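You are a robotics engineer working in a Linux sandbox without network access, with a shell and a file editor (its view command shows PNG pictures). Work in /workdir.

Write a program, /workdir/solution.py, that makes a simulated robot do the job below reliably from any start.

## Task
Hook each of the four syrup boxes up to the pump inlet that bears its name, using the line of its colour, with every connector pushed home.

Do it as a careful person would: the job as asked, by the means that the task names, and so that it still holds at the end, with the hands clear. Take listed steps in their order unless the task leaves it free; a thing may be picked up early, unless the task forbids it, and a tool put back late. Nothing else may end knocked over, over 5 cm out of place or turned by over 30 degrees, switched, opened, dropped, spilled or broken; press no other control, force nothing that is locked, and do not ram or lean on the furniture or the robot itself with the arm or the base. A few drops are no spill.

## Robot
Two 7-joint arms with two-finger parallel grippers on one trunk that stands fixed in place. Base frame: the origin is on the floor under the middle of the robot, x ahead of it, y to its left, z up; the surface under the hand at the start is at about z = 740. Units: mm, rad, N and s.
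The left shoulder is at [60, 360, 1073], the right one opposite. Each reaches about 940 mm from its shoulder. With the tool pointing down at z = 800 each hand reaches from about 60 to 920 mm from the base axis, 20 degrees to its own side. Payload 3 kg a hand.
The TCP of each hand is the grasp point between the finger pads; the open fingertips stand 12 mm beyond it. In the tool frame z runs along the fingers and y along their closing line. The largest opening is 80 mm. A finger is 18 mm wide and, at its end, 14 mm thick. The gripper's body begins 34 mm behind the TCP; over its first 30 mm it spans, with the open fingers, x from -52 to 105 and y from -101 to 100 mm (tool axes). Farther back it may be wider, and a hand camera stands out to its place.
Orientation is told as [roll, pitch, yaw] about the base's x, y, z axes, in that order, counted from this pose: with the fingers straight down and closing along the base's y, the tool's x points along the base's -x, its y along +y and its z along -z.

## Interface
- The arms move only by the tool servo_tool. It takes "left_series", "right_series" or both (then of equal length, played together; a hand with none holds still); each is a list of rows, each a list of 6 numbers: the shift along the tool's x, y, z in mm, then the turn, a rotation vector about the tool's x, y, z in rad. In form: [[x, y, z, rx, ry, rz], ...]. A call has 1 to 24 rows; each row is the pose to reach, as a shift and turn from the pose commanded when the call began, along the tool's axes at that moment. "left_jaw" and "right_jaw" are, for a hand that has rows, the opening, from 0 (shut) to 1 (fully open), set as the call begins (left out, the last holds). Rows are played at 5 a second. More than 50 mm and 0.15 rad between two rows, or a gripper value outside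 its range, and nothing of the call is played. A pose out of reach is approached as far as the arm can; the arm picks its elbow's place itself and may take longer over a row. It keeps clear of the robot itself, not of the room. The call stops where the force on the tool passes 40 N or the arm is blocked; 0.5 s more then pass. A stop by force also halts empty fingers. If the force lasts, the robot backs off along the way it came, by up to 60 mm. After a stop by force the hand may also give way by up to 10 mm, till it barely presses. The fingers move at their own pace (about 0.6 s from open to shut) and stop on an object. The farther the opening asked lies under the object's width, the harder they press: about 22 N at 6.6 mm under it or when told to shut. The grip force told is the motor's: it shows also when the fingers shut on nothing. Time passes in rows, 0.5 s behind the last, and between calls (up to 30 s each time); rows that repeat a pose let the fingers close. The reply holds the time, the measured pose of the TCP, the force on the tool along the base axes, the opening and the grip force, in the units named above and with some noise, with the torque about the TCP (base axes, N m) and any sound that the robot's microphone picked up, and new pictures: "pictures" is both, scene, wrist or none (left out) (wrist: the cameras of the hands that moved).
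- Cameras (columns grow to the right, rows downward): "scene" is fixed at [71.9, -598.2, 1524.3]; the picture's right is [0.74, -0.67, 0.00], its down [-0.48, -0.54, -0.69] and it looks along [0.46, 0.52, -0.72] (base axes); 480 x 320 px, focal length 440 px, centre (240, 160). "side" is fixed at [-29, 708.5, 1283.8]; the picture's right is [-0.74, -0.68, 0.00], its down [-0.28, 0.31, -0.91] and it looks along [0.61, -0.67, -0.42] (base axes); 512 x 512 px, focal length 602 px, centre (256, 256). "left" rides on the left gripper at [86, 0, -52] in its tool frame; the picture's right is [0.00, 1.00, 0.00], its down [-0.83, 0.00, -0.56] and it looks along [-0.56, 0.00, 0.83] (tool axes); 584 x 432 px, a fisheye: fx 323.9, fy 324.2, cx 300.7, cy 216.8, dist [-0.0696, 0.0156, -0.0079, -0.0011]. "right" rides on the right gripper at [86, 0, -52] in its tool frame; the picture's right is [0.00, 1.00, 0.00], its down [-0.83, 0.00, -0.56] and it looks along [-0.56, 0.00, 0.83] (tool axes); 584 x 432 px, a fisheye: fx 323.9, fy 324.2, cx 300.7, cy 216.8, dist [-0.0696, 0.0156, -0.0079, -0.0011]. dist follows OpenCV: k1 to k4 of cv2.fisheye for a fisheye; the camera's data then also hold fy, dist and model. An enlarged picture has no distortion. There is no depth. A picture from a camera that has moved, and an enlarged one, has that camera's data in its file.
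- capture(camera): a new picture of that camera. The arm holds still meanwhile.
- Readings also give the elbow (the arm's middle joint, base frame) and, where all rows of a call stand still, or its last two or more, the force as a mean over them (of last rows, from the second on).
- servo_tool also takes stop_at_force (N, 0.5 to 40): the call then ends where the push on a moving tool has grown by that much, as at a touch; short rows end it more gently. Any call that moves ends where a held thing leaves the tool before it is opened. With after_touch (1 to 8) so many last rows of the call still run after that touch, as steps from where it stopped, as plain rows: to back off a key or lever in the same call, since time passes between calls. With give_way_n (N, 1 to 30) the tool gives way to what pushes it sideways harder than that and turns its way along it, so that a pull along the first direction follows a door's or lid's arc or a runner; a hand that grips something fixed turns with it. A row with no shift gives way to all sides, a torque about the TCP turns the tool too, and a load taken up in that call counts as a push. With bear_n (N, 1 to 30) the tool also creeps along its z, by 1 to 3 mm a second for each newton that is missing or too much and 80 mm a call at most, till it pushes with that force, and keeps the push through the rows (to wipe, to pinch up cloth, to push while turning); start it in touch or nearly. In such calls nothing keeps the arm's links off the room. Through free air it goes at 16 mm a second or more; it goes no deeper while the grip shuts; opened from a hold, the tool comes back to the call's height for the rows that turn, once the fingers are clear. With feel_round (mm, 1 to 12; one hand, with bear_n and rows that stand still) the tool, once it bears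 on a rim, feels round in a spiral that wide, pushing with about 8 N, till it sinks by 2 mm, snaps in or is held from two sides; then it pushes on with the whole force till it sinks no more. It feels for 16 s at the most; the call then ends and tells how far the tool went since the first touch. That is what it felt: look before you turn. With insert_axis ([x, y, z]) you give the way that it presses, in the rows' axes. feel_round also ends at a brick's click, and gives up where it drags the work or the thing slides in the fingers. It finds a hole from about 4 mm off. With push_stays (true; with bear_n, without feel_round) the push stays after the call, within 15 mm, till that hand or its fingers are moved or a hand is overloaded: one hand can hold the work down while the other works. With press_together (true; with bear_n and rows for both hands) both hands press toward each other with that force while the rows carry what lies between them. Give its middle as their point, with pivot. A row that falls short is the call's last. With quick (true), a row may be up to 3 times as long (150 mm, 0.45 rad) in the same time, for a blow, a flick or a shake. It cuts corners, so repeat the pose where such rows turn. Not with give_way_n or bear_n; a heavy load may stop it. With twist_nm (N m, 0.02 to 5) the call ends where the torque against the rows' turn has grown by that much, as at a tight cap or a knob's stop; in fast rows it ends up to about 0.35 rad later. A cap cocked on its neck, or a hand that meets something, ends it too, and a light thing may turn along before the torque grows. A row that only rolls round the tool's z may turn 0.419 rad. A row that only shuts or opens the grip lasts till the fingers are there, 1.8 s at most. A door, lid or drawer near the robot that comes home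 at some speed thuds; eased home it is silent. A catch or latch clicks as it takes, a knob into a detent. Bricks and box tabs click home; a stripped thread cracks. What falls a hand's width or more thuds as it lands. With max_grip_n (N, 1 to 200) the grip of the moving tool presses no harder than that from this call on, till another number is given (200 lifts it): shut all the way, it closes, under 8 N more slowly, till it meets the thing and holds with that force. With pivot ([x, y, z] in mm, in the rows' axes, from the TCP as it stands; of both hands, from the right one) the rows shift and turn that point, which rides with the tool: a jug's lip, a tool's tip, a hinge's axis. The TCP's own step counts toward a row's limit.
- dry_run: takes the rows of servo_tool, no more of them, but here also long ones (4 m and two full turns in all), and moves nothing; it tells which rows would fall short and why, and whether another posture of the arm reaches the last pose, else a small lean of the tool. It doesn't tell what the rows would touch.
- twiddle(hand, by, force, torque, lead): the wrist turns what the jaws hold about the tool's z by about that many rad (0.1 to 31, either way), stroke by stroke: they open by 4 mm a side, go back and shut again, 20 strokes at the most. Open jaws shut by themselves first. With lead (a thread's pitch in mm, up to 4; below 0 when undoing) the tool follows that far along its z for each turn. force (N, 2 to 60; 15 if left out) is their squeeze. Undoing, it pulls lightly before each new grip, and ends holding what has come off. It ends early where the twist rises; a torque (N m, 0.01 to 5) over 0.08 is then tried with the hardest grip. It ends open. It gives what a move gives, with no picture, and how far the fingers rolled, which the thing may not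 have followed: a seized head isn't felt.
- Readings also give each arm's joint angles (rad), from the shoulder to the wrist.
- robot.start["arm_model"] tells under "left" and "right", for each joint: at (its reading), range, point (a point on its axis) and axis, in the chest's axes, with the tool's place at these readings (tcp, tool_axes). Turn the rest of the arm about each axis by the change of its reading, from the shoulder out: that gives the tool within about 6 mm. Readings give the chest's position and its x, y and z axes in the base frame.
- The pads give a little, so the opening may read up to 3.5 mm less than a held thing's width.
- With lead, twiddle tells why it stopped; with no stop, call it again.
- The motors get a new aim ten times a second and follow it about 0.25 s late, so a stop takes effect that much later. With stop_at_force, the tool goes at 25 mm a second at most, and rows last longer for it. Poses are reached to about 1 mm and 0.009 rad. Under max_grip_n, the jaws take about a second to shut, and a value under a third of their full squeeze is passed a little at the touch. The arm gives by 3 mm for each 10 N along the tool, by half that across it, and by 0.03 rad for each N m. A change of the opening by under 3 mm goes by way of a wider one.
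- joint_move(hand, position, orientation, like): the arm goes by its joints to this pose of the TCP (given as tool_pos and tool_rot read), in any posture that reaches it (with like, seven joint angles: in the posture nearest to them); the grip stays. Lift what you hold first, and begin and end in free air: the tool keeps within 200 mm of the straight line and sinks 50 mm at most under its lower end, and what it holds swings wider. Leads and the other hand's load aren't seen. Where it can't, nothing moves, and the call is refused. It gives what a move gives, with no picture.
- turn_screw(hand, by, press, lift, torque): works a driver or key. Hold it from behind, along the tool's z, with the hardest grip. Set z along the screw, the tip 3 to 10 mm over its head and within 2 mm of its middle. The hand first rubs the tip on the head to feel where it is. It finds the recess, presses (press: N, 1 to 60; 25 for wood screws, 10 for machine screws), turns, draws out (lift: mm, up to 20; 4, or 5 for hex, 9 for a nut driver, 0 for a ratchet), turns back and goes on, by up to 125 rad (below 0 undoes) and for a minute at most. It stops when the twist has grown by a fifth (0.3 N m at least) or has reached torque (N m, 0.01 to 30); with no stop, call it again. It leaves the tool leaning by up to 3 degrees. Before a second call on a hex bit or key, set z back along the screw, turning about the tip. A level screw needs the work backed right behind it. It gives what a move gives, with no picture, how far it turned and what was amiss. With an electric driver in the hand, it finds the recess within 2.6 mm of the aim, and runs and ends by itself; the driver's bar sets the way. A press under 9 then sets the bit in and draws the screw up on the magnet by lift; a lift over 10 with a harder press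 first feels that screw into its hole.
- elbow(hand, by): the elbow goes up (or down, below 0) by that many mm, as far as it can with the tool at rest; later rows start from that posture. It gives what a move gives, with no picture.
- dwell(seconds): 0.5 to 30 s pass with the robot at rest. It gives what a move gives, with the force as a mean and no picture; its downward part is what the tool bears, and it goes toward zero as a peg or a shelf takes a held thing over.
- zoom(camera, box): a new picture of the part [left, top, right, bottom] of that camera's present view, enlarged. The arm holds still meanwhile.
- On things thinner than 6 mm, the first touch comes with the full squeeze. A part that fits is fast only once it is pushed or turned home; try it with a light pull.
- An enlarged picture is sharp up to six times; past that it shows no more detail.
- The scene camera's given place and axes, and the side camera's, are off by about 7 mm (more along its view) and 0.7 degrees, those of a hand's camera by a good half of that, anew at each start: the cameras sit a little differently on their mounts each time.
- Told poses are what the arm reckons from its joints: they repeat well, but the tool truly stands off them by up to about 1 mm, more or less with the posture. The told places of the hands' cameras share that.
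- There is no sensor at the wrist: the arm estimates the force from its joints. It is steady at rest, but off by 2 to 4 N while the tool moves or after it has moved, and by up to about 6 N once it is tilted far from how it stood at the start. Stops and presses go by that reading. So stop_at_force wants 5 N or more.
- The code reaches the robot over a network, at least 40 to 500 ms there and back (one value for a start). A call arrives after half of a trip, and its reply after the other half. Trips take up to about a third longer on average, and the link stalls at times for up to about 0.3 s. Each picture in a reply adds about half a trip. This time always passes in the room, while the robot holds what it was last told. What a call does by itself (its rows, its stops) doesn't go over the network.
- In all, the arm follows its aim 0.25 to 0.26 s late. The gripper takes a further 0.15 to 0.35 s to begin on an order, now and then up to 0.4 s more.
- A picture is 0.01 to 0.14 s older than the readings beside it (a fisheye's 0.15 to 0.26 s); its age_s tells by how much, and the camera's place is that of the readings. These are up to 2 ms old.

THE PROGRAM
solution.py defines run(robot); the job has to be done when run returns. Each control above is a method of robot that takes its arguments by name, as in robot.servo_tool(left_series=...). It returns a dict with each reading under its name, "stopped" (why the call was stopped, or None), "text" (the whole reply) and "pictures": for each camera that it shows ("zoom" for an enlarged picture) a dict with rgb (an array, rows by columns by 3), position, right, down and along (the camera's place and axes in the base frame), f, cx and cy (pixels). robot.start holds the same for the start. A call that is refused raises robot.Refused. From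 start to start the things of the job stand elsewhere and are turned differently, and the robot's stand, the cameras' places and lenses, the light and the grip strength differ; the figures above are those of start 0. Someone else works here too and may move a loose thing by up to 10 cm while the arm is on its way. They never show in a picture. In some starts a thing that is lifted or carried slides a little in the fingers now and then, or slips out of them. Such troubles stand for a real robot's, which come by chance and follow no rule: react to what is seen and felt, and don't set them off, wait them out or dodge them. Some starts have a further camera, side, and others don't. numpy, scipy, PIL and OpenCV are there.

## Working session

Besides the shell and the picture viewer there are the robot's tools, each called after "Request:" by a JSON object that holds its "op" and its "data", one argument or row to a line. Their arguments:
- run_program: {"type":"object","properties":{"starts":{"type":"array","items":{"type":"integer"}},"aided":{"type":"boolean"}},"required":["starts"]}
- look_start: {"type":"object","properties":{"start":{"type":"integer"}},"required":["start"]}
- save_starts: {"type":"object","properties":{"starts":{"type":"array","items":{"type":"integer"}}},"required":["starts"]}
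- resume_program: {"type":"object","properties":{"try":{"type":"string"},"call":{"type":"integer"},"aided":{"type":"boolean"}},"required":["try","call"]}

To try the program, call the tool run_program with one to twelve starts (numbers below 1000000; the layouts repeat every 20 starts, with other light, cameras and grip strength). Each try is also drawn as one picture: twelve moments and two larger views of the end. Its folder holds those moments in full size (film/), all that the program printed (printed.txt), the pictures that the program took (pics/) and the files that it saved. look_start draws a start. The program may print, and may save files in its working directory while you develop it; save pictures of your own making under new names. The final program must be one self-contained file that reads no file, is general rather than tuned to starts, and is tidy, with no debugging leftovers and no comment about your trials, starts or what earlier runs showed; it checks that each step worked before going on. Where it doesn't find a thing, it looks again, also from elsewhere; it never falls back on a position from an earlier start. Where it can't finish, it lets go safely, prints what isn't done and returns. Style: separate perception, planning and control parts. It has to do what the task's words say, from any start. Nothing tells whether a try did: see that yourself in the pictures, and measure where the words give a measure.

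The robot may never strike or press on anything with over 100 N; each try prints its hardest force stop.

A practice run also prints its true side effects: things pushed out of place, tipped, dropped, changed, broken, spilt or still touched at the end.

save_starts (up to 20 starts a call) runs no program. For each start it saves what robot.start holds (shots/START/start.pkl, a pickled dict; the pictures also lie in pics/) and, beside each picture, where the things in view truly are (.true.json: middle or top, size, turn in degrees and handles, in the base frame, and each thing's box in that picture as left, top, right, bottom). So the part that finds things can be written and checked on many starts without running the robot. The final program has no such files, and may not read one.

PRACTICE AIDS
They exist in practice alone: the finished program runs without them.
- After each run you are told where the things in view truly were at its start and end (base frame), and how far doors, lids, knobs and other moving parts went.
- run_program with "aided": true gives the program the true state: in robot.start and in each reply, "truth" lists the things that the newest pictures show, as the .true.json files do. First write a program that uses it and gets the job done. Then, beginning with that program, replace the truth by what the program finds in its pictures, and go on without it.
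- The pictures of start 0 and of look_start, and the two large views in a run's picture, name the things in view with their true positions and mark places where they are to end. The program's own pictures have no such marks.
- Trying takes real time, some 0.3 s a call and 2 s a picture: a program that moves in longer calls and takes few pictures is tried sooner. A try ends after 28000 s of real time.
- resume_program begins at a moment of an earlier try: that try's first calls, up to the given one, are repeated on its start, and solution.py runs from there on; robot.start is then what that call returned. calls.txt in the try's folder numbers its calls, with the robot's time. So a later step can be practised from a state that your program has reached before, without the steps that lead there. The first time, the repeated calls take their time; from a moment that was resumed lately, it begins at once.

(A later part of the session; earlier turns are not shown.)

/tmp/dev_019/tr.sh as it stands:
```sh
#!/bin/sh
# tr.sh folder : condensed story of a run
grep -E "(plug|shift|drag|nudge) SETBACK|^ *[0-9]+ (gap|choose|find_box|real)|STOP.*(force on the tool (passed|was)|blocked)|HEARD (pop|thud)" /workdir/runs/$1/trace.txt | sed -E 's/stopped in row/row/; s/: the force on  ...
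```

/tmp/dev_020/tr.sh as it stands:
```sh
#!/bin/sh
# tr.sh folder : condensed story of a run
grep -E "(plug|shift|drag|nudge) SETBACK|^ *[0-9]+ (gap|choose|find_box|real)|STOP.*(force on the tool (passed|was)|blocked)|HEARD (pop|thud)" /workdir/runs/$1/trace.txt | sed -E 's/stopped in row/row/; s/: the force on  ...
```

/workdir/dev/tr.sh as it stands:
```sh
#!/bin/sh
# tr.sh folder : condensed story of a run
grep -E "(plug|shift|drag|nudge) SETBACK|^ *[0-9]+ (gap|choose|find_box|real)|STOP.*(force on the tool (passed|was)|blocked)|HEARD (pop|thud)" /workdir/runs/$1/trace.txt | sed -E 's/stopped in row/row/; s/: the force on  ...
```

```bash
cd /workdir/dev; for s in 77 69; do echo == $s; sh tr.sh 020_start$s 150; grep -n "STOP" ../runs/020_start$s/trace.txt | grep -v "stop_at_force" | cut -c1-260; done
```

```text
== 77
 35 choose  -> [left Tug left box:green at 482 435 y78 grasp y-90 l10 cost 125 goal 399 435 f4 l10]
 99 choose  -> [left Tug left box:green at 386 461 y129 grasp y-90 l-20 cost 43 goal 359 481 f42 l-20]
165 choose  -> [left Plug left pump:brown at 366 356 y90 grasp y0 l23 cost 0 roll 0 easy 1 tube 25]
202 choose  -> [right Shift right pump:green at 488 -49 y-99 grasp y90 l20 cost 102 goal 370 -95 f-23 l20]
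225 choose  -> [right Plug right pump:green at 376 -96 y-111 grasp y0 l23 cost 0 roll 0 easy 1 tube 3]
260 choose  -> [right Shift right pump:red at 344 -315 y-87 grasp y90 l-10 cost 61 goal 331 -267 f-1 l-10]
285 choose  -> [right Plug right pump:red at 329 -269 y-90 grasp y0 l23 cost 0 roll 0 easy 1 tube 9]
321 choose  -> [left Shift left pump:orange at 252 402 y93 grasp y-90 l-30 cost 81 goal 277 354 f-1 l-30]
346 choose  -> [right Plug right pump:orange at 270 359 y96 grasp y0 l31 cost 19 roll 0 easy 1 tube 12]
381 choose  -> [left Shift left box:green at 370 454 y105 grasp y-90 l-10 cost 105 goal 357 343 f29 l-10]
404 choose  -> [left Shift left box:green at 368 384 y111 grasp y-90 l-20 cost 129 goal 293 324 f42 l-20]
428 choose  -> [left Shift left box:green at 279 339 y147 grasp y-110 l-30 cost 212 goal 327 195 f83 l-0]
451 choose  -> [left Shift left box:red at 323 270 y51 grasp y-90 l-10 cost 121 goal 390 300 f-43 l-10]
463   servo l t1037 n4 {'stop_at_force': 12.0} p [389.  300 797.5] r [  0   9 -42.5] F [-0  2  0.4] w 31  STOP row 4 (left hand): the force on the too
465 shift SETBACK the left hand was held up on its way
474 choose  -> [left Shift left box:green at 298 347 y141 grasp y-90 l-30 cost 180 goal 349 243 f69 l-30]
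497 choose  -> [left Shift left box:red at 461 213 y15 grasp y-90 l-0 cost 145 goal 397 309 f-51 l-0]
520 choose  -> [left Shift left box:green at 356 373 y114 grasp y-90 l-20 cost 146 goal 328 233 f49 l-20]
543 choose  -> [left Shift left box:red at 449 214 y-9 grasp y110 l-10 cost 181 goal 416 376 f113 l-10]
567 choose  -> [left Plug left box:red at 423 376 y3 grasp y0 l19 cost 106 roll -30 easy 0 tube -1]
597 plug SETBACK the connector didn't click home
606 choose  -> [left Plug left box:red at 462 509 y33 grasp y0 l23 cost 92 roll -35 easy 0 tube 2]
641 choose  -> [right Plug right box:orange at 279 -194 y-75 grasp y0 l23 cost 20 roll -20 easy 1 tube 18]
676 choose  -> [left Plug left box:brown at 392 -289 y-66 grasp y0 l27 cost 21 roll -10 easy 1 tube 47]
718 choose  -> [left Plug left box:green at 322 368 y123 grasp y0 l19 cost 63 roll 0 easy 0 tube -2]
732 plug SETBACK the fingers missed the green connector's collar
748 choose  -> [left Plug left box:green at 324 381 y114 grasp y0 l23 cost 76 roll -5 easy 0 tube -2]
757 plug SETBACK the fingers can't get down to the green connector's collar
774 choose  -> [left Plug left box:green at 324 382 y114 grasp y0 l19 cost 66 roll 0 easy 0 tube -2]
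783 plug SETBACK the fingers can't get down to the green connector's collar
800 choose  -> [left Plug left box:green at 325 383 y111 grasp y0 l23 cost 77 roll -5 easy 0 tube -2]
809 plug SETBACK the fingers can't get down to the green connector's collar
826 choose  -> [left Plug left box:green at 325 386 y111 grasp y0 l19 cost 67 roll 0 easy 0 tube -2]
840 plug SETBACK the fingers missed the green connector's collar
848 choose  -> [None None]
856 find_box box:green P(499 360 y-28) -> P(499 359 y-28)
862 find_box box:brown P(470 -272 789 y-1) -> P(470 -272 789 y-1)
875 choose  -> [left Plug left box:green at 324 394 y102 grasp y0 l27 cost 106 roll -10 easy 0 tube -2]
889 plug SETBACK the fingers missed the green connector's collar
906 choose  -> [left Plug left box:green at 325 399 y99 grasp y0 l23 cost 83 roll -5 easy 0 tube 5]
943 gap pump:red -> -0.53
946 gap pump:orange -> 0.77
949 gap box:green -> 0.61
952 gap box:red -> 0.42
957 gap box:brown -> 0.54
960 gap box:orange -> 0.30
963 gap pump:green -> -0.12
966 gap pump:brown -> -0.94
972 real 3504 s, cpu 88 s
213:185   servo l t386 n3 {'bear_n': 13.0, 'feel_round': 8.0} p [487.4  53.8 795.4] r [  0.  -22.7   0. ] F [3.8 1.2 0.2] w 9.0  STOP stopped in row 3 (left hand): it sank and bears again, or is held from two sides; the commanded pose is now th
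285:245   servo r t525 n3 {'bear_n': 13.0, 'feel_round': 8.0} p [486.2  -5.5 796.1] r [  0.3 -22.5  -1.1] F [-1.5  0.4 -3.4] w 9.2  STOP stopped in row 3 (right hand): it sank and bears again, or is held from two sides; the commanded pose is now t
357:305   servo r t677 n3 {'bear_n': 13.0, 'feel_round': 8.0} p [488.8 112.9 792.8] r [  1.1 -22.5  -1. ] F [ 0.7  2.  -1.3] w 8.6 HEARD snap STOP stopped in row 3 (right hand): it sank and bears again, or is held from two sides; the commanded pose is now t
428:364   servo r t814 n3 {'bear_n': 13.0, 'feel_round': 8.0} p [483.2 174.  795.5] r [  0.2 -30.4  -0.6] F [-1.1 -0.2 -0.7] w 8.8  STOP stopped in row 3 (right hand): it sank and bears again, or is held from two sides; the commanded pose is now t
699:588   servo l t1354 n3 {'bear_n': 13.0, 'feel_round': 8.0} p [474.8 446.4 796.8] r [-31.8 -16.4  23.3] F [-0.4  2.  -0.1] w 9.0  STOP stopped in row 3 (left hand): it sank and bears again, or is held from two sides; the commanded pose is now th
744:626   servo l t1445 n3 {'bear_n': 13.0, 'feel_round': 8.0} p [477.9 446.5 797. ] r [-37.5 -18.3  27.4] F [-0.3  2.4  0.3] w 8.8  STOP stopped in row 3 (left hand): it sank and bears again, or is held from two sides; the commanded pose is now th
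785:660   servo r t1536 n3 {'bear_n': 13.0, 'feel_round': 8.0} p [ 472.6 -126.6  791.5] r [-21.  -21.8   7.9] F [ 0.5 -0.6 -1.4] w 8.6 HEARD snap STOP stopped in row 3 (right hand): it sank and bears again, or is held from two sides; the commanded pose is now 
828:696   servo l t1620 n3 {'bear_n': 13.0, 'feel_round': 8.0} p [ 423.5 -271.6  796.4] r [-10.7 -26.    4. ] F [-2.   2.7  0.3] w 9.0 HEARD snap STOP stopped in row 3 (left hand): it sank and bears again, or is held from two sides; the commanded pose is now t
1106:927   servo l t2064 n3 {'bear_n': 13.0, 'feel_round': 8.0} p [456.9 383.3 794.3] r [ -5.3 -22.7 -25.8] F [-0.4  2.3  1.4] w 9.0  STOP stopped in row 3 (left hand): it sank and bears again, or is held from two sides; the commanded pose is now th
== 69
 35 choose  -> [left Plug left pump:orange at 345 120 y120 grasp y0 l23 cost 45 roll 40 easy 1 tube 2]
 70 choose  -> [right Plug right pump:green at 524 -367 y-54 grasp y0 l19 cost 16 roll 0 easy 1 tube 25]
107 choose  -> [right Plug right pump:red at 445 -270 y-87 grasp y0 l23 cost 0 roll 0 easy 1 tube 6]
141 choose  -> [left Shift left pump:brown at 490 228 y99 grasp y-90 l-0 cost 34 goal 426 228 f21 l-0]
156 shift SETBACK the left hand was held up on its way
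165 choose  -> [left Drag left pump:brown at 489 227 y99 grasp y-142 l-0 cost 40 goal 452 109 f-43 l-0]
190 choose  -> [right Plug right pump:brown at 404 150 y156 grasp y0 l23 cost 5 roll 0 easy 1 tube 35]
209 plug SETBACK the right hand was held up on its way
222 choose  -> [right Shift right pump:brown at 399 156 y153 grasp y-90 l10 cost 86 goal 397 218 f53 l10]
249 choose  -> [left Plug left pump:brown at 400 221 y135 grasp y0 l23 cost 1 roll 0 easy 1 tube 38]
288 choose  -> [left Plug left box:red at 368 336 y87 grasp y0 l19 cost 63 roll -25 easy 1 tube 124]
329 choose  -> [left Shift left box:green at 562 196 y75 grasp y-80 l33 cost 205 goal 345 176 f23 l33]
362 choose  -> [right Plug right box:green at 358 181 y129 grasp y0 l23 cost 2 roll 0 easy 1 tube 14]
399 choose  -> [right Shift right box:orange at 399 -444 y-87 grasp y90 l-0 cost 52 goal 431 -364 f15 l-0]
423 choose  -> [right Shift right box:orange at 432 -368 y-66 grasp y90 l-0 cost 34 goal 464 -352 f31 l-0]
433   servo r t991 n3 {'right_jaw': 0.0} p [ 429 -367  768.7] r [ 0 -0 25. ] F [-0  0  0.6] w 31  STOP row 1 (right hand): the force on the tool passe
446 choose  -> [right Shift right box:orange at 431 -381 y-66 grasp y90 l-0 cost 46 goal 383 -349 f15 l-0]
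469 choose  -> [right Shift right box:brown at 558 -261 y-54 grasp y80 l10 cost 56 goal 507 -310 f24 l10]
492 choose  -> [right Plug right box:brown at 510 -310 y-66 grasp y0 l19 cost 7 roll 0 easy 1 tube 19]
532 choose  -> [right Shift right box:orange at 381 -355 y-60 grasp y90 l-10 cost 50 goal 447 -305 f46 l-10]
561 choose  -> [right Shift right box:orange at 444 -312 y-27 grasp y90 l-0 cost 74 goal 428 -216 f84 l-0]
586 choose  -> [left Plug left box:orange at 427 -221 y-3 grasp y0 l23 cost 11 roll 0 easy 1 tube 43]
621 gap pump:red -> -1.14
624 gap pump:orange -> -1.34
627 gap box:green -> -2.10
630 gap box:red -> -0.58
635 gap box:brown -> 1.09
638 gap box:orange -> 0.18
641 gap pump:green -> 0.11
644 gap pump:brown -> -0.14
650 real 2322 s, cpu 50 s
65: 55   servo l t117 n3 {'bear_n': 13.0, 'feel_round': 8.0} p [585.9  19.8 793.1] r [ 42.6 -17.3 -14.9] F [-0.8  3.4  0.1] w 9.3  STOP stopped in row 3 (left hand): it sank and bears again, or is held from two sides; the commanded pose is now th
107: 90   servo r t199 n3 {'bear_n': 13.0, 'feel_round': 8.0} p [ 586.1 -156.2  794.2] r [  0.2 -18.6  -0.2] F [-2.4  0.3 -0.9] w 9.3  STOP stopped in row 3 (right hand): it sank and bears again, or is held from two sides; the commanded pose is now t
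149:125   servo r t296 n3 {'bear_n': 13.0, 'feel_round': 8.0} p [588.8 -36.2 793.1] r [  1.  -22.6  -0.4] F [-1.6  0.5  0. ] w 8.9 HEARD snap STOP stopped in row 3 (right hand): it sank and bears again, or is held from two sides; the commanded pose is now t
321:270   servo l t625 n3 {'bear_n': 13.0, 'feel_round': 8.0} p [585.9 -97.9 794.8] r [  0.2 -22.5   0.3] F [-0.5  0.6  1.3] w 9.2  STOP stopped in row 3 (left hand): it sank and bears again, or is held from two sides; the commanded pose is now th
366:308   servo l t717 n3 {'bear_n': 13.0, 'feel_round': 8.0} p [570.2 285.4 793.2] r [-26.4 -16.8  24.7] F [-0.2 -0.4 -1.7] w 9.3  STOP stopped in row 3 (left hand): it sank and bears again, or is held from two sides; the commanded pose is now th
453:383   servo r t886 n3 {'bear_n': 13.0, 'feel_round': 8.0} p [530.1 144.  794.7] r [ -0.4 -22.4  -1.6] F [-0.4  2.  -2.1] w 9.3 HEARD snap STOP stopped in row 3 (right hand): it sank and bears again, or is held from two sides; the commanded pose is now t
513:433   servo r t991 n3 {'right_jaw': 0.0} p [ 429.9 -367.5  768.7] r [ 0.1 -0.1 25. ] F [-0.6  0.6  0.6] w 31.1  STOP stopped in row 1 (right hand): the force on the tool passed its limit at 40 N (the readings are from after the
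607:510   servo r t1164 n3 {'bear_n': 13.0, 'feel_round': 8.0} p [ 587.3 -431.1  793.1] r [  0.3 -18.7  -0.4] F [-2.1  0.4 -0.2] w 9.3  STOP stopped in row 3 (right hand): it sank and bears again, or is held from two sides; the commanded pose is now t
719:605   servo l t1370 n3 {'bear_n': 13.0, 'feel_round': 8.0} p [ 582.7 -258.2  796. ] r [  0.4 -21.9 -13.1] F [-2.4  2.3 -1.3] w 9.3 HEARD snap STOP stopped in row 3 (left hand): it sank and bears again, or is held from two sides; the commanded pose is now t
```

View /workdir/runs/020_start64/film.png

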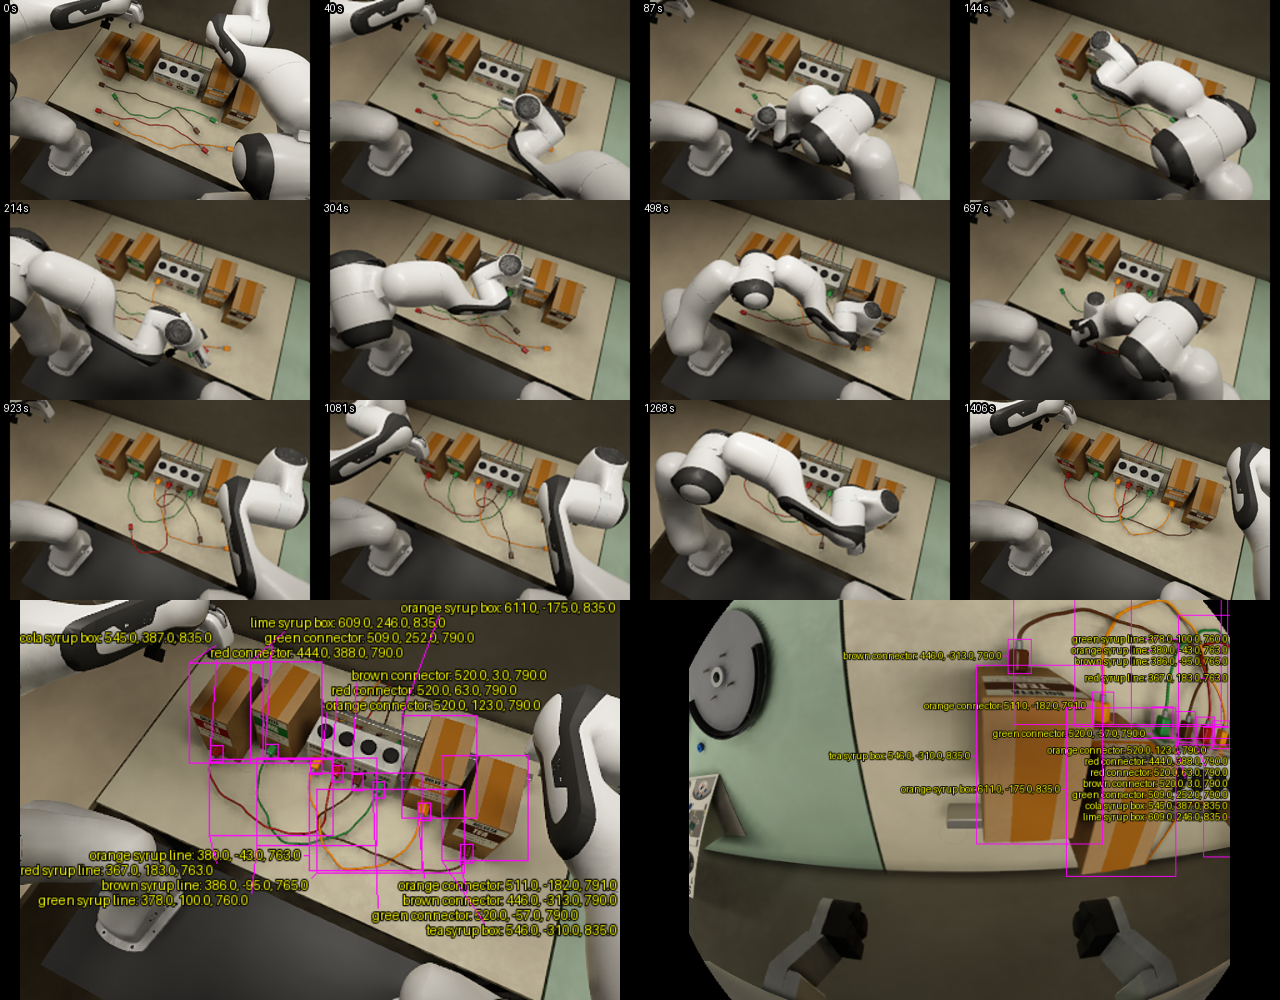

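```bash
cd /workdir/dev; cat short.sh; grep -n "at 40 N" ../runs/020_start77/trace.txt | cut -c1-220; echo; sh short.sh 020_start69 424 440; echo; sh short.sh 020_start77 36 64;  sh short.sh 020_start77 100 130; grep "ports\|propped" ../runs/020_start77/trace.txt | cut -c1-500
```

```text
#!/bin/sh
# short.sh folder a b
awk -v a=$2 -v b=$3 '$1>=a && $1<=b' /workdir/runs/$1/trace.txt | grep -v "dry.*every row" | sed -E 's/ +/ /g; s/(left|right) hand would fall short//; s/\(1 is at the shoulder\)//; s/another posture of the arm reaches the last pose/AP/; s/stop_at_force/saf/; s/: the force on the tool changed.*//; s/stopped in //; s/\((left|right) hand\)//; s/(left|right)_jaw/jaw/; s/ p-?0\.0 r-?0//g' | cut -c1-${4:-160}
547:463   servo l t1037 n4 {'stop_at_force': 12.0} p [389.  300.2 797.5] r [  0.5   9.1 -42.5] F [-0.2  2.2  0.4] w 31.1  STOP stopped in row 4 (left hand): the force on the tool passed its limit at 40 N (the readings ar

424 servo r t973 n7 {'jaw': 1.0} p [ 494.2 -339.5 986.9] r [-0.1 15.3 24.2] F [-0.9 -0.1 1. ] w 80.0 
425 zoom {'camera': 'right', 'box': [218, 33, 379, 194]} TRUE orange [ 431. -369. 751.] y-66
425 find_again -> Connector(orange P(430.5 -366.9 751.0 y-65.4))
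427 servo r t975 n3 p [ 431.4 -367.2 984.8] r [ 0. -0.2 24.8] F [0.1 0. 0. ] w 80.0 
428 servo r t982 n7 {'saf': 15.0} p [ 429.4 -367.5 848.9] r [ 0. -0.2 24.4] F [-1.6 0. 0.4] w 80.0 
429 zoom {'camera': 'right', 'box': [218, 120, 381, 283]} TRUE orange [ 431. -369. 751.] y-66
429 hover -> P(429.9 -367.1 751.0 y-65.3)
430 servo r t986 n2 {'saf': 12.0, 'jaw': 0.56} p [ 429.6 -366.5 788.7] r [ 0. 0.3 24.4] F [-0.9 0.3 0.4] w 45.0 
431 servo r t987 n2 {'saf': 12.0} p [ 429.9 -367.6 777.6] r [ 0. -0.1 24.9] F [-0.3 0.3 0.2] w 45.0 
432 servo r t989 n6 {'saf': 7.0} p [ 430.6 -367.1 768.6] r [ 0. -0.1 25. ] F [-0.9 0.5 -0.1] w 45.0 
433 servo r t991 n3 {'jaw': 0.0} p [ 429.9 -367.5 768.7] r [ 0.1 -0.1 25. ] F [-0.6 0.6 0.6] w 31.1 STOP row 1 : the force on the tool passed its limit at 40 N 
435 servo r t996 n3 {'saf': 12.0} p [ 463.4 -352.5 778.5] r [ 0.1 0. 30.9] F [-1.2 -0.1 0.9] w 31.1 
436 servo r t998 n7 {'saf': 7.0} p [ 463.7 -352.1 768.6] r [ 0.1 0. 30.9] F [-1.3 -0.3 0.5] w 31.1 
437 servo r t1000 n3 {'jaw': 0.56} p [ 463.8 -352.2 768.7] r [ 0.1 0. 31.4] F [-1.4 -0.3 0.7] w 45.1 
437 shift -> None
439 servo r t1009 n6 {'saf': 12.0} p [ 462.6 -351.7 985.1] r [ 0.1 0. 31.4] F [-0.5 0.9 -0.2] w 45.1 

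 36 servo l t68 n10 {'jaw': 1.0} p [548.9 421.4 986.5] r [ 0.3 15.1 -11.8] F [-0.5 2.3 0.2] w 79.9 
 37 zoom {'camera': 'left', 'box': [223, 34, 377, 189]} TRUE green [482. 435. 751.] y81
 37 find_again -> Connector(green P(481.6 434.4 751.0 y80.9))
 39 servo l t71 n5 p [479.2 434.4 985.3] r [-0.3 -9.8 -9. ] F [ 0.6 0.3 -0.5] w 79.9 
 40 servo l t78 n7 {'saf': 15.0} p [479. 435.2 848.4] r [ -0.1 -10.1 -9.1] F [0.1 1.6 0.4] w 79.9 
 41 zoom {'camera': 'left', 'box': [222, 90, 382, 250]} TRUE green [482. 435. 751.] y81
 41 hover -> P(481.0 434.0 751.0 y80.7)
 42 servo l t82 n2 {'saf': 12.0, 'jaw': 0.56} p [478. 434.6 788.5] r [ -0.1 -10.1 -9.6] F [-0.2 0.9 1.3] w 45.0 
 43 servo l t83 n2 {'saf': 12.0} p [478.6 434.4 777.2] r [ 0.4 -9.9 -9.7] F [0.3 1.5 0.1] w 45.0 
 44 servo l t85 n6 {'saf': 7.0} p [478.5 434.9 768. ] r [ 0.3 -9.9 -9.7] F [0.8 1.3 0.9] w 45.0 
 45 servo l t87 n3 {'jaw': 0.0} p [478.5 434.8 768.3] r [ 0.3 -9.9 -9.3] F [1.2 1.5 0.2] w 31.0 
 47 servo l t92 n8 {'saf': 12.0} p [433.3 387.9 800.1] r [ -0.2 -10.2 22.7] F [0. 1.8 0.5] w 31.0 
 48 servo l t94 n2 {'quick': True} p [399. 467.1 799.2] r [-0.2 -9.9 22.6] F [ 4.5 -6.6 -3.4] w 31.0 
 50 servo l t99 n6 {'saf': 12.0} p [396.9 438.3 779. ] r [ 0.3 -10.2 4.5] F [0.2 1.8 0.5] w 31.0 
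 51 servo l t101 n7 {'saf': 7.0} p [397.5 438.4 768.7] r [ 0.2 -10.2 4.5] F [0.6 1.5 0.8] w 31.0 
 52 servo l t103 n3 {'jaw': 0.56} p [397.3 438.4 768.9] r [ 0.2 -10.2 4.5] F [0.2 2.1 0.6] w 45.2 
 52 shift -> None
 54 servo l t113 n6 {'saf': 12.0} p [397.7 438.6 984.9] r [ 0.3 -10.2 4.5] F [ 0. 1.9 -0.9] w 45.0 
 56 servo l t116 n2 {'saf': 12.0} p [ 398.7 438.7 1045. ] r [ 0.3 -10.2 4.5] F [0.1 1.9 0.4] w 45.0 
 57 joint l t118 n0 {'hand': 'left'} p [ 337.1 384.4 1126.8] r [0.3 7.7 0.1] F [0.4 1.7 0.7] w 45.0 
 58 servo l t120 n4 {'jaw': 1.0} p [ 337. 383.9 1126.6] r [-0.4 8.2 0.1] F [0.8 1.7 0. ] w 79.9 
 59 joint l t122 n0 {'hand': 'left'} p [ 486.2 380.2 1138.1] r [0.1 0.4 0.1] F [0.7 2.3 0. ] w 79.9 
 60 servo l t123 n4 {'jaw': 1.0} p [ 486. 380.3 1138.2] r [-0.3 -0.2 0.1] F [-0.5 1.5 0.7] w 79.9 
 61 joint r t126 n0 {'hand': 'right'} p [ 485.4 -379.9 1138. ] r [ 0.1 -0.1 -0.1] F [ 0.8 0.4 -1.2] w 79.9 
 62 servo r t128 n4 {'jaw': 1.0} p [ 486.3 -379.7 1138. ] r [ 0.1 0. -0.1] F [ 0.1 1. -1.7] w 79.9 
 63 servo l t130 n6 {'jaw': 1.0} p [ 407.8 290.4 1125.7] r [0. 7.6 0. ] F [ 0.3 1.3 -0.1] w 79.9 
 64 capture {'camera': 'left'} 
100 servo l t200 n10 {'jaw': 1.0} p [439.9 504.9 986.4] r [ 0. 15.2 39. ] F [1.4 2.8 1.2] w 79.9 
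101 zoom {'camera': 'left', 'box': [223, 33, 379, 188]} TRUE green [385. 462. 751.] y131
101 find_again -> Connector(green P(385.2 461.9 751.0 y130.6))
103 servo l t202 n2 p [389.3 465.7 985.2] r [ 0.2 19.7 41. ] F [0.6 2.2 1.3] w 79.9 
104 servo l t209 n7 {'saf': 15.0} p [389.2 465. 847.6] r [-0.3 20.2 40.3] F [0.4 2.5 0.7] w 79.9 
105 zoom {'camera': 'left', 'box': [231, 167, 374, 310]} TRUE green [385. 462. 751.] y131
105 hover -> P(384.8 461.2 751.0 y130.6)
106 servo l t213 n2 {'saf': 12.0, 'jaw': 0.56} p [389.9 465.5 787.2] r [ 0.1 20.2 40.9] F [0.1 3.2 0.7] w 45.0 
107 servo l t214 n2 {'saf': 12.0} p [389. 465.1 776.8] r [ 0.1 20.1 40.5] F [0.3 1.9 1.7] w 45.0 
108 servo l t216 n6 {'saf': 7.0} p [388.8 464.9 767.8] r [ 0.1 20.1 40.5] F [1.6 1.9 1.5] w 45.0 
109 servo l t218 n3 {'jaw': 0.0} p [388.8 464.9 767.8] r [ 0.1 20.1 40.5] F [0.6 1. 1.7] w 31.0 
111 servo l t223 n4 {'saf': 12.0} p [371.2 403.8 799.5] r [ 0.1 19.9 51.3] F [0.1 2.5 1.9] w 31.0 
112 servo l t224 n2 {'quick': True} p [300.8 459.7 799.5] r [ 0.1 19.9 51.4] F [-0.1 2.1 0.8] w 31.0 
114 servo l t229 n4 {'saf': 12.0} p [359.4 481.7 776.8] r [ 0. 19.9 41.6] F [0.2 2.2 2.3] w 31.0 
115 servo l t231 n6 {'saf': 7.0} p [359.1 481. 768.7] r [ 0. 19.9 41.6] F [0.8 2.3 1.6] w 31.0 
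116 servo l t233 n3 {'jaw': 0.56} p [359.2 481.1 768.7] r [ 0. 19.9 41.6] F [0.4 2.5 2. ] w 45.0 
116 shift -> None
118 servo l t242 n6 {'saf': 12.0} p [358.5 481.4 984.7] r [ 0. 19.9 41.6] F [-0.9 1.8 -0.6] w 45.0 
120 servo l t246 n2 {'saf': 12.0} p [ 358.9 481.2 1045.4] r [ 0. 19.9 41.6] F [-0.8 3.1 0.4] w 45.0 
121 joint l t248 n0 {'hand': 'left'} p [ 337.1 384.3 1126.6] r [ 0.2 7.7 -0.3] F [1.4 2. 0.7] w 45.0 
122 servo l t249 n4 {'jaw': 1.0} p [ 337.1 384.4 1126.8] r [-0.1 8.3 0.4] F [0.1 1.8 0.3] w 79.9 
123 joint l t251 n0 {'hand': 'left'} p [ 486.2 379.9 1137.2] r [0.1 0.3 0. ] F [0.1 2.8 1.3] w 79.9 
124 servo l t253 n4 {'jaw': 1.0} p [ 485.9 380.1 1138.6] r [-0.1 -0.4 0. ] F [0. 2.3 0.8] w 79.9 
125 joint r t254 n0 {'hand': 'right'} p [ 486.3 -380.7 1138. ] r [0.3 0.3 0. ] F [-1.6 3.2 -2.8] w 79.9 
126 servo r t256 n4 {'jaw': 1.0} p [ 485.5 -379.3 1138.1] r [-0.4 -0.1 -0.1] F [-0.8 2.7 -2.3] w 79.9 
127 servo l t258 n6 {'jaw': 1.0} p [ 407.3 289.8 1127.3] r [0. 8. 0.] F [0.1 1.2 0.1] w 79.9 
128 capture {'camera': 'left'} 
129 servo l t261 n11 {'jaw': 1.0} p [366.9 333. 996.8] r [ -0.1 -11.6 -44.8] F [ 0.5 2.6 -0.1] w 79.9 
130 capture {'camera': 'left'} 
 28 ports pump:green P(534.4 -5.8 790.0 y-0.4 p0.0 r0); pump:brown P(534.4 54.3 790.0 y-0.2 p0.0 r0); pump:red P(533.9 114.5 790.0 y-0.1 p0.0 r0); pump:orange P(533.9 173.7 790.0 y0.0 p0.0 r0); box:green P(502.5 312.5 790.0 y-11.8 p0.0 r0); box:brown P(469.5 -272.3 790.0 y-1.6 p0.0 r0); box:red P(526.2 454.8 790.0 y14.1 p0.0 r0); box:orange P(517.9 -126.3 790.0 y0.3 p0.0 r0)
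 28 propped [Port(kind='box', colour='green')]
 92 ports pump:green P(534.3 -5.7 790.0 y-0.5 p0.0 r0); pump:brown P(534.4 54.3 790.0 y-0.2 p0.0 r0); pump:red P(534.5 114.2 790.0 y-0.3 p0.0 r0); pump:orange P(534.4 174.1 790.0 y0.3 p0.0 r0); box:green P(504.0 358.9 790.0 y-28.4 p0.0 r0); box:brown P(469.9 -272.5 790.0 y-1.7 p0.0 r0); box:red P(526.7 455.0 790.0 y13.6 p0.0 r0); box:orange P(517.9 -126.0 790.0 y0.1 p0.0 r0)
 92 propped [Port(kind='box', colour='green')]
156 ports pump:green P(534.6 -6.5 790.0 y-0.4 p0.0 r0); pump:brown P(534.6 53.7 790.0 y-0.5 p0.0 r0); pump:red P(534.8 113.7 790.0 y-0.4 p0.0 r0); pump:orange P(534.6 173.9 790.0 y0.2 p0.0 r0); box:green P(499.6 360.5 790.0 y-28.1 p0.0 r0); box:brown P(470.2 -272.6 790.0 y-1.8 p0.0 r0); box:red P(526.6 456.0 790.0 y13.6 p0.0 r0); box:orange P(518.3 -126.7 790.0 y0.2 p0.0 r0)
156 propped []
```

```bash
cd /workdir/dev; sh short.sh 020_start77 452 468 230; echo; sh short.sh 020_start69 146 158 200; echo;  sh short.sh 020_start69 200 214 200; echo; sh tr.sh 020_start60 150
```

```text
452 servo l t1013 n10 {'jaw': 1.0} p [376.5 224.8 987.3] r [ 0.2 15. -39.2] F [-0.3 3.5 1.5] w 79.9 
453 zoom {'camera': 'left', 'box': [224, 32, 379, 187]} TRUE red [323. 272. 751.] y52
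453 find_again -> Connector(red P(322.7 271.7 751.0 y52.7))
455 servo l t1015 n2 p [325.5 269.7 985.3] r [ -0.4 9.6 -37.6] F [-1. 1.3 2. ] w 79.9 
456 servo l t1022 n7 {'saf': 15.0} p [324.5 271.1 848.2] r [ 0. 10.3 -37.5] F [-0.1 1.7 0.4] w 79.9 
457 zoom {'camera': 'left', 'box': [228, 143, 374, 290]} TRUE red [323. 272. 751.] y52
457 hover -> P(322.8 271.5 751.0 y52.7)
458 servo l t1026 n2 {'saf': 12.0, 'jaw': 0.56} p [326.3 270.4 788.6] r [ 0.4 10.1 -37. ] F [1.9 2. 1.1] w 45.0 
459 servo l t1027 n2 {'saf': 12.0} p [324.7 269.3 777. ] r [ 0.1 9.8 -37. ] F [-0.6 2.9 1.7] w 45.0 
460 servo l t1029 n6 {'saf': 7.0} p [324.6 269.2 768. ] r [ 0.1 9.8 -36.9] F [-0.8 1.6 0.9] w 45.0 
461 servo l t1031 n3 {'jaw': 0.0} p [324.4 269.1 768. ] r [ 0. 9.8 -37. ] F [-0.2 2.4 1.2] w 31.1 
463 servo l t1037 n4 {'saf': 12.0} p [389. 300.2 797.5] r [ 0.5 9.1 -42.5] F [-0.2 2.2 0.4] w 31.1 STOP row 4 : the force on the tool passed its limit at 40 N (the readings are from after the 
464 servo l t1042 n20 {'saf': 7.0} p [389.1 300.4 768.2] r [ 0.4 9.2 -42.5] F [-0.5 2.2 2.3] w 31.1 
465 servo l t1044 n3 {'jaw': 0.56} p [389.1 300.4 768.1] r [ 0.4 9.2 -42.6] F [0.2 2.2 1.7] w 45.2 
465 shift SETBACK the left hand was held up on its way
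467 servo l t1054 n6 {'saf': 12.0} p [388.2 300.4 985. ] r [ 0.4 9.2 -42.5] F [ 0.8 2.1 -0.6] w 45.2 

146 servo l t342 n7 {'saf': 15.0} p [489.8 228.1 848.3] r [-0.1 0.2 9.2] F [0.2 2.6 0.1] w 80.0 
147 zoom {'camera': 'left', 'box': [227, 112, 383, 268]} TRUE brown [488. 230. 751.] y99
147 hover -> P(489.7 228.6 751.0 y99.0)
148 servo l t346 n2 {'saf': 12.0, 'jaw': 0.56} p [489.5 228.5 789.2] r [-0.1 0.2 9.2] F [-0.3 1.3 0.7] w 45.0 
149 servo l t347 n2 {'saf': 12.0} p [489.3 228.6 776.6] r [ 0.5 -0.2 9.2] F [-0.4 3. 0.1] w 45.0 
150 servo l t348 n1 {'saf': 12.0} p [489.8 228.5 778.3] r [-0.1 0.1 8.6] F [0. 2. 1.] w 45.0 
151 servo l t349 n1 {'saf': 12.0} p [489.7 228.8 777.2] r [-0.1 0.2 9.2] F [1.1 0.8 0.4] w 45.0 
152 servo l t351 n6 {'saf': 7.0} p [490.3 228.5 768.6] r [-0.2 0.2 9.2] F [-0.2 -0.4 -0.8] w 45.0 
153 servo l t353 n3 {'jaw': 0.0} p [490.3 228.5 768.9] r [-0.2 -0.2 9.2] F [ 0. 1.4 -1.7] w 31.0 
155 servo l t356 n4 {'saf': 12.0} p [483.9 229.8 799.8] r [-0.2 -0.3 9.8] F [-0.8 -1.1 -1.9] w 0.0 STOP row 2 : the held thing left the tool; the commanded pose is now the measured one
156 servo l t358 n3 {'jaw': 0.56} p [484.1 229.9 799.8] r [-0.2 -0.3 9.8] F [-2.5 -0.7 -2.4] w 45.0 
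156 shift SETBACK the left hand was held up on its way
158 servo l t367 n5 {'saf': 12.0} p [483.8 229.3 985.4] r [-0.2 -0.3 9.8] F [ 1.2 1.3 -2. ] w 45.0 

200 servo r t459 n1 {'saf': 12.0} p [431.8 136.6 777.8] r [ -0.6 -22.9 157. ] F [-1.4 -0.8 1. ] w 22.2 
201 servo r t460 n1 {'saf': 12.0} p [431.5 136.3 778.7] r [ -0.2 -23.2 156.9] F [-1.3 -0.5 1. ] w 22.2 
202 servo r t462 n3 {'saf': 8.0} p [430.6 137. 756.6] r [ 0.3 -22.9 156.2] F [-1.1 0.5 0.3] w 22.2 
203 servo r t463 n3 {'jaw': 0.19} p [430.6 137. 756.8] r [ 0.2 -22.9 156.2] F [-1. 0.4 0.2] w 15.2 
204 servo r t465 n6 {'saf': 8.0} p [423.2 139.7 757. ] r [ 0.2 -22.9 156.2] F [-1.6 -0.1 0.4] w 15.2 
205 servo r t467 n3 {'jaw': 0.0} p [423.2 139.7 756.8] r [ 0.2 -22.9 156.2] F [-1.6 -0.1 0.5] w 9.3 
205 take_by_collar -> P(-28.8 0.0 5.8 y180.0 p-23.0 r180)
207 servo r t470 n20 {'saf': 12.0} p [422.6 139.5 792. ] r [ 0.2 -22.9 156.2] F [-0.8 0.3 0.2] w 0.0 STOP row 2 : the held thing left the tool; the commanded pose is now the measured one
208 servo r t472 n3 {'jaw': 0.28} p [422.7 139.6 792. ] r [ 0.2 -22.9 156.2] F [-0.7 0.2 -0.1] w 22.0 
209 servo r t474 n5 {'saf': 15.0} p [427.5 137.7 822. ] r [ 0.2 -22.9 156.2] F [-0.6 0.2 -0.9] w 22.0 
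209 plug SETBACK the right hand was held up on its way
211 servo r t482 n5 {'saf': 12.0} p [427. 138. 984.6] r [ 0.2 -22.9 156.2] F [ 0.5 0.9 -0.4] w 22.0 
213 servo r t486 n2 {'saf': 12.0} p [ 427. 138.5 1045.5] r [ 0.2 -22.9 156.3] F [-0.7 0.3 0.8] w 22.0 
214 joint r t489 n0 {'hand': 'right'} p [ 437.3 -365.7 1126.3] r [ 0.2 7.9 -0.1] F [-1. 0.2 0.4] w 22.0 

 35 choose  -> [right Plug right pump:green at 574 -183 y-90 grasp y0 l31 cost 40 roll -15 easy 1 tube 10]
 69 choose  -> [left Plug left pump:orange at 382 191 y102 grasp y0 l31 cost 36 roll 15 easy 1 tube 32]
103 choose  -> [right Shift right pump:red at 545 -230 y-81 grasp y90 l-0 cost 41 goal 497 -230 f-1 l-0]
129 choose  -> [right Plug right pump:red at 496 -230 y-93 grasp y0 l27 cost 3 roll 0 easy 1 tube 5]
167 choose  -> [left Plug left pump:brown at 493 220 y93 grasp y0 l23 cost 2 roll 0 easy 1 tube 28]
203 choose  -> [right Plug right box:orange at 480 -378 y-78 grasp y0 l23 cost 4 roll 0 easy 1 tube 21]
238 choose  -> [right Plug right box:brown at 537 -394 y-78 grasp y0 l23 cost 6 roll 0 easy 1 tube 22]
273 choose  -> [left Shift left box:green at 602 381 y84 grasp y-90 l10 cost 53 goal 535 365 f8 l10]
297 choose  -> [left Plug left box:green at 539 366 y96 grasp y0 l23 cost 0 roll 0 easy 1 tube 36]
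330 choose  -> [left Plug left box:red at 456 359 y81 grasp y0 l23 cost 5 roll 0 easy 1 tube 52]
348 plug SETBACK the left hand was held up on its way
357 choose  -> [left Shift left box:red at 633 347 y45 grasp y-70 l20 cost 89 goal 564 366 f-31 l20]
380 choose  -> [left Plug left box:red at 575 362 y57 grasp y0 l19 cost 11 roll 0 easy 1 tube 15]
416 gap pump:red -> 1.41
419 gap pump:orange -> 0.72
422 gap box:green -> 1.04
425 gap box:red -> 2.09
430 gap box:brown -> 0.03
433 gap box:orange -> -0.70
436 gap pump:green -> -1.22
439 gap pump:brown -> -0.48
445 real 1782 s, cpu 36 s
```

```bash
cd /workdir/dev; for s in 61 64 70 72 66; do echo == $s; sh tr.sh 020_start$s 130 | grep -v "gap\|real" | sed 's/choose  -> //; s/ grasp / /'; done; grep -h " gap " ../runs/020_*/trace.txt | awk '{print $NF}' | sort -n | tr '\n' ' '
```

```text
== 61
 37 [right Plug right pump:red at 336 -289 y-90 y0 l23 cost 0 roll 0 easy 1 tube 30]
 81 [left Shift left pump:brown at 482 251 y84 y-90 l20 cost 154 goal 364 217 f18 l20]
114 [left Shift left pump:green at 441 -101 y-90 y90 l10 cost 34 goal 342 -100 f-18 l10]
141 [left Plug left pump:brown at 365 232 y111 y0 l19 cost 11 roll 0 easy 1 tube 5]
180 [left Shift left pump:green at 346 -103 y-108 y90 l10 cost 37 goal 311 -117 f-22 l10]
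205 [right Plug right pump:green at 317 -120 y-111 y0 l27 cost 3 roll 0 easy 1 tube 4]
239 [left Shift left pump:orange at 241 384 y96 y-90 l-30 cost 80 goal 265 321 f3 l-30]
264 [right Plug right pump:orange at 258 321 y96 y0 l27 cost 11 roll 0 easy 1 tube 13]
302 [right Shift right box:brown at 486 -357 y-90 y90 l10 cost 114 goal 387 -356 f-18 l10]
329 [right Shift right box:brown at 395 -365 y-114 y90 l-10 cost 50 goal 349 -366 f-32 l-10]
359 [right Shift right box:brown at 349 -368 y-123 y90 l-30 cost 76 goal 291 -358 f-44 l-30]
385 [left Plug left box:brown at 286 -355 y-135 y0 l19 cost 52 roll 30 easy 1 tube 38]
421 [left Shift left box:green at 464 421 y72 y-90 l10 cost 141 goal 397 342 f-6 l10]
448 [left Shift left box:red at 334 349 y60 y-90 l-20 cost 85 goal 402 281 f-48 l-20]
477 [left Shift left box:red at 400 285 y30 y-90 l-0 cost 68 goal 400 221 f-73 l-0]
507 [left Shift left box:red at 403 221 y6 y-90 l-0 cost 89 goal 371 173 f-95 l-0]
535 [left Shift left box:red at 373 172 y-12 y90 l-0 cost 90 goal 405 252 f93 l-0]
564 [left Shift left box:red at 409 251 y6 y-90 l10 cost 108 goal 362 158 f-107 l10]
592 [left Shift left box:red at 363 154 y-21 y90 l10 cost 110 goal 411 263 f90 l10]
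622 [left Shift left box:red at 415 265 y9 y-90 l10 cost 146 goal 336 156 f-108 l10]
655 [left Plug left box:red at 338 150 y-18 y0 l19 cost 113 roll -10 easy 0 tube -1]
693 [left Plug left box:orange at 290 -244 y-72 y0 l19 cost 12 roll 0 easy 1 tube 47]
731 [left Shift left box:green at 410 356 y42 y-100 l-0 cost 98 goal 426 308 f-58 l-0]
760 [left Shift left box:green at 431 305 y21 y-70 l-0 cost 80 goal 415 225 f-86 l-0]
785 [right Plug right box:green at 418 223 y-18 y0 l23 cost 13 roll 0 easy 1 tube 20]
== 64
 37 [right Plug right pump:orange at 231 227 y81 y0 l19 cost 19 roll 0 easy 1 tube 15]
 76 [left Shift left pump:green at 451 -217 y-96 y80 l20 cost 125 goal 238 -165 f-39 l20]
106 [left Plug left pump:green at 244 -173 y-144 y0 l23 cost 2 roll 0 easy 1 tube 6]
142 [left Shift left pump:brown at 396 415 y90 y-90 l-0 cost 74 goal 380 303 f5 l-0]
167 [left Plug left pump:brown at 380 309 y108 y0 l23 cost 0 roll 0 easy 1 tube 27]
204 [left Shift left pump:red at 287 -230 y-105 y110 l-0 cost 126 goal 383 -246 f4 l-0]
231 [right Plug right pump:red at 386 -247 y-99 y0 l23 cost 0 roll 0 easy 1 tube 18]
269 [left Shift left box:red at 254 298 y81 y-90 l-30 cost 73 goal 247 201 f-9 l-30]
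294 [right Shift right box:red at 233 207 y51 y-90 l-10 cost 50 goal 251 141 f-52 l-10]
324 [left Shift left box:green at 362 390 y54 y-90 l-10 cost 76 goal 365 372 f-38 l-10]
352 [left Shift left box:green at 366 375 y51 y-90 l-0 cost 99 goal 414 263 f-65 l-0]
377 [right Plug right box:green at 416 264 y18 y0 l23 cost 54 roll 30 easy 1 tube 47]
416 [right Plug right box:red at 242 150 y30 y0 l19 cost 55 roll 30 easy 1 tube 6]
454 [left Shift left box:brown at 327 -192 y-153 y90 l10 cost 85 goal 230 -173 f-71 l10]
481 find_box box:red P(459 387 y-0) -> P(459 387 y-0)
488 [left Shift left box:brown at 237 -179 y-153 y90 l10 cost 86 goal 237 -112 f-76 l10]
514 find_box box:red P(459 387 y-0) -> P(459 387 y-0)
521 [left Plug left box:orange at 340 -327 y-72 y0 l19 cost 69 roll -30 easy 1 tube 71]
556 find_box box:red P(459 387 y-0) -> P(459 387 y-0)
563 [left Plug left box:brown at 263 -120 y-165 y0 l19 cost 30 roll -10 easy 1 tube 11]
== 70
 37 [left Plug left pump:green at 401 -216 y-87 y0 l23 cost 0 roll 0 easy 1 tube 30]
 73 [right Plug right pump:red at 309 -174 y-84 y0 l23 cost 0 roll 0 easy 1 tube 12]
110 [left Shift left pump:brown at 423 429 y96 y-90 l-0 cost 124 goal 327 429 f23 l-0]
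135 [left Plug left pump:brown at 326 431 y114 y0 l23 cost 9 roll 0 easy 1 tube 17]
173 [left Shift left pump:orange at 254 216 y93 y-90 l-30 cost 37 goal 327 214 f-10 l-30]
196 [left Plug left pump:orange at 320 216 y78 y0 l23 cost 4 roll 0 easy 1 tube 15]
231 [left Shift left box:green at 380 371 y96 y-90 l-10 cost 52 goal 367 291 f14 l-10]
254 [left Shift left box:green at 367 298 y105 y-90 l-10 cost 34 goal 354 267 f21 l-10]
278 [left Shift left box:red at 261 420 y96 y-90 l-30 cost 75 goal 270 405 f6 l-30]
301 [left Shift left box:red at 260 407 y93 y-90 l-30 cost 73 goal 301 390 f-4 l-30]
326 [left Shift left box:red at 291 393 y78 y-90 l-30 cost 84 goal 284 295 f-13 l-30]
349 [left Shift left box:green at 360 291 y90 y-90 l-10 cost 33 goal 331 243 f9 l-10]
372 [left Shift left box:red at 273 299 y63 y-90 l-30 cost 80 goal 280 213 f-39 l-30]
397 [right Plug right box:red at 273 221 y45 y0 l23 cost 29 roll 5 easy 1 tube 28]
435 [right Plug right box:green at 336 263 y78 y0 l23 cost 5 roll 0 easy 1 tube -2]
472 [left Plug left box:orange at 262 -347 y-93 y0 l27 cost 29 roll 0 easy 1 tube 120]
512 [right Shift right box:brown at 495 -244 y-57 y70 l28 cost 303 goal 391 -422 f13 l28]
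514 shift SETBACK the hand has no room at the brown connector
520 [None None]
528 find_box box:green P(526 241 790 y8) -> P(526 241 790 y8)
534 find_box box:brown P(518 -340 y6) -> P(517 -341 y5)
538 [None None]
551 [right Drag right box:brown at 501 -243 y-51 y-22 l-0 cost 62 goal 318 -79 f-73 l-0]
576 [left Plug left box:brown at 411 -194 y-42 y0 l23 cost 20 roll -5 easy 1 tube -2]
== 72
 37 [left Plug left pump:brown at 407 152 y87 y0 l23 cost 0 roll 0 easy 1 tube 5]
 82 [right Plug right pump:red at 325 -339 y-87 y0 l31 cost 30 roll -5 easy 1 tube 6]
117 [left Plug left pump:orange at 237 153 y96 y0 l23 cost 0 roll 0 easy 1 tube 23]
156 [right Shift right pump:green at 463 -318 y-81 y90 l10 cost 111 goal 380 -270 f-11 l10]
179 [right Plug right pump:green at 384 -273 y-111 y0 l23 cost 5 roll -5 easy 1 tube 24]
215 [right Shift right box:orange at 288 -419 y-84 y90 l-30 cost 66 goal 329 -369 f16 l-30]
239 [right Plug right box:brown at 384 -468 y-87 y0 l19 cost 32 roll 5 easy 1 tube 43]
275 [left Plug left box:red at 335 248 y66 y0 l27 cost 8 roll 0 easy 1 tube 35]
310 [left Shift left box:green at 374 307 y105 y-90 l-10 cost 81 goal 345 292 f22 l-10]
333 [left Plug left box:green at 342 298 y117 y0 l19 cost 11 roll 0 easy 1 tube 11]
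367 [right Shift right box:orange at 320 -373 y-72 y90 l-20 cost 50 goal 405 -322 f37 l-20]
396 [right Shift right box:orange at 402 -326 y-48 y90 l-0 cost 56 goal 386 -262 f51 l-0]
423 [left Plug left box:orange at 387 -263 y-39 y0 l23 cost 7 roll 0 easy 1 tube 18]
== 66
 35 [right Plug right pump:green at 494 -252 y-93 y0 l19 cost 27 roll -20 easy 1 tube 35]
 72 [left Plug left pump:brown at 457 333 y84 y0 l23 cost 0 roll 0 easy 1 tube 25]
113 [right Plug right pump:orange at 335 248 y99 y0 l27 cost 6 roll 0 easy 1 tube 15]
151 [left Shift left pump:red at 380 -170 y-84 y90 l10 cost 20 goal 345 -186 f-0 l10]
176 [right Shift right pump:red at 355 -187 y-99 y90 l-0 cost 45 goal 451 -203 f9 l-0]
203 [right Plug right pump:red at 451 -203 y-81 y0 l23 cost 0 roll 0 easy 1 tube 13]
239 [right Shift right box:brown at 422 -261 y-78 y110 l-10 cost 41 goal 456 -244 f19 l-10]
263 [right Plug right box:brown at 449 -248 y-63 y0 l23 cost 96 roll 35 easy 1 tube 18]
298 [left Shift left box:green at 547 331 y99 y-90 l-0 cost 39 goal 467 379 f19 l-0]
322 [left Plug left box:red at 392 389 y78 y0 l19 cost 64 roll -25 easy 1 tube 37]
358 [right Plug right box:orange at 409 -313 y-72 y0 l19 cost 12 roll 0 easy 1 tube 30]
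393 [left Shift left box:green at 468 381 y99 y-90 l-0 cost 37 goal 420 365 f19 l-0]
417 [left Plug left box:green at 421 369 y114 y0 l19 cost 12 roll 0 easy 1 tube 3]
-2.10 -1.55 -1.45 -1.43 -1.41 -1.34 -1.32 -1.31 -1.22 -1.14 -1.12 -1.06 -1.02 -0.94 -0.87 -0.86 -0.82 -0.70 -0.62 -0.58 -0.53 -0.51 -0.48 -0.33 -0.31 -0.30 -0.27 -0.14 -0.14 -0.12 -0.11 0.03 0.07 0.09 0.11 0.12 0.17 0.18 0.22 0.27 0.30 0.33 0.36 0.36 0.39 0.40 0.42 0.49 0.50 0.51 0.53 0.54 0.54 0.55 0.61 0.67 0.71 0.72 0.72 0.77 0.94 1.00 1.04 1.05 1.09 1.09 1.14 1.14 1.14 1.15 1.22 1.22 1.30 1.36 1.41 1.53 1.53 1.74 1.87 2.09 
```

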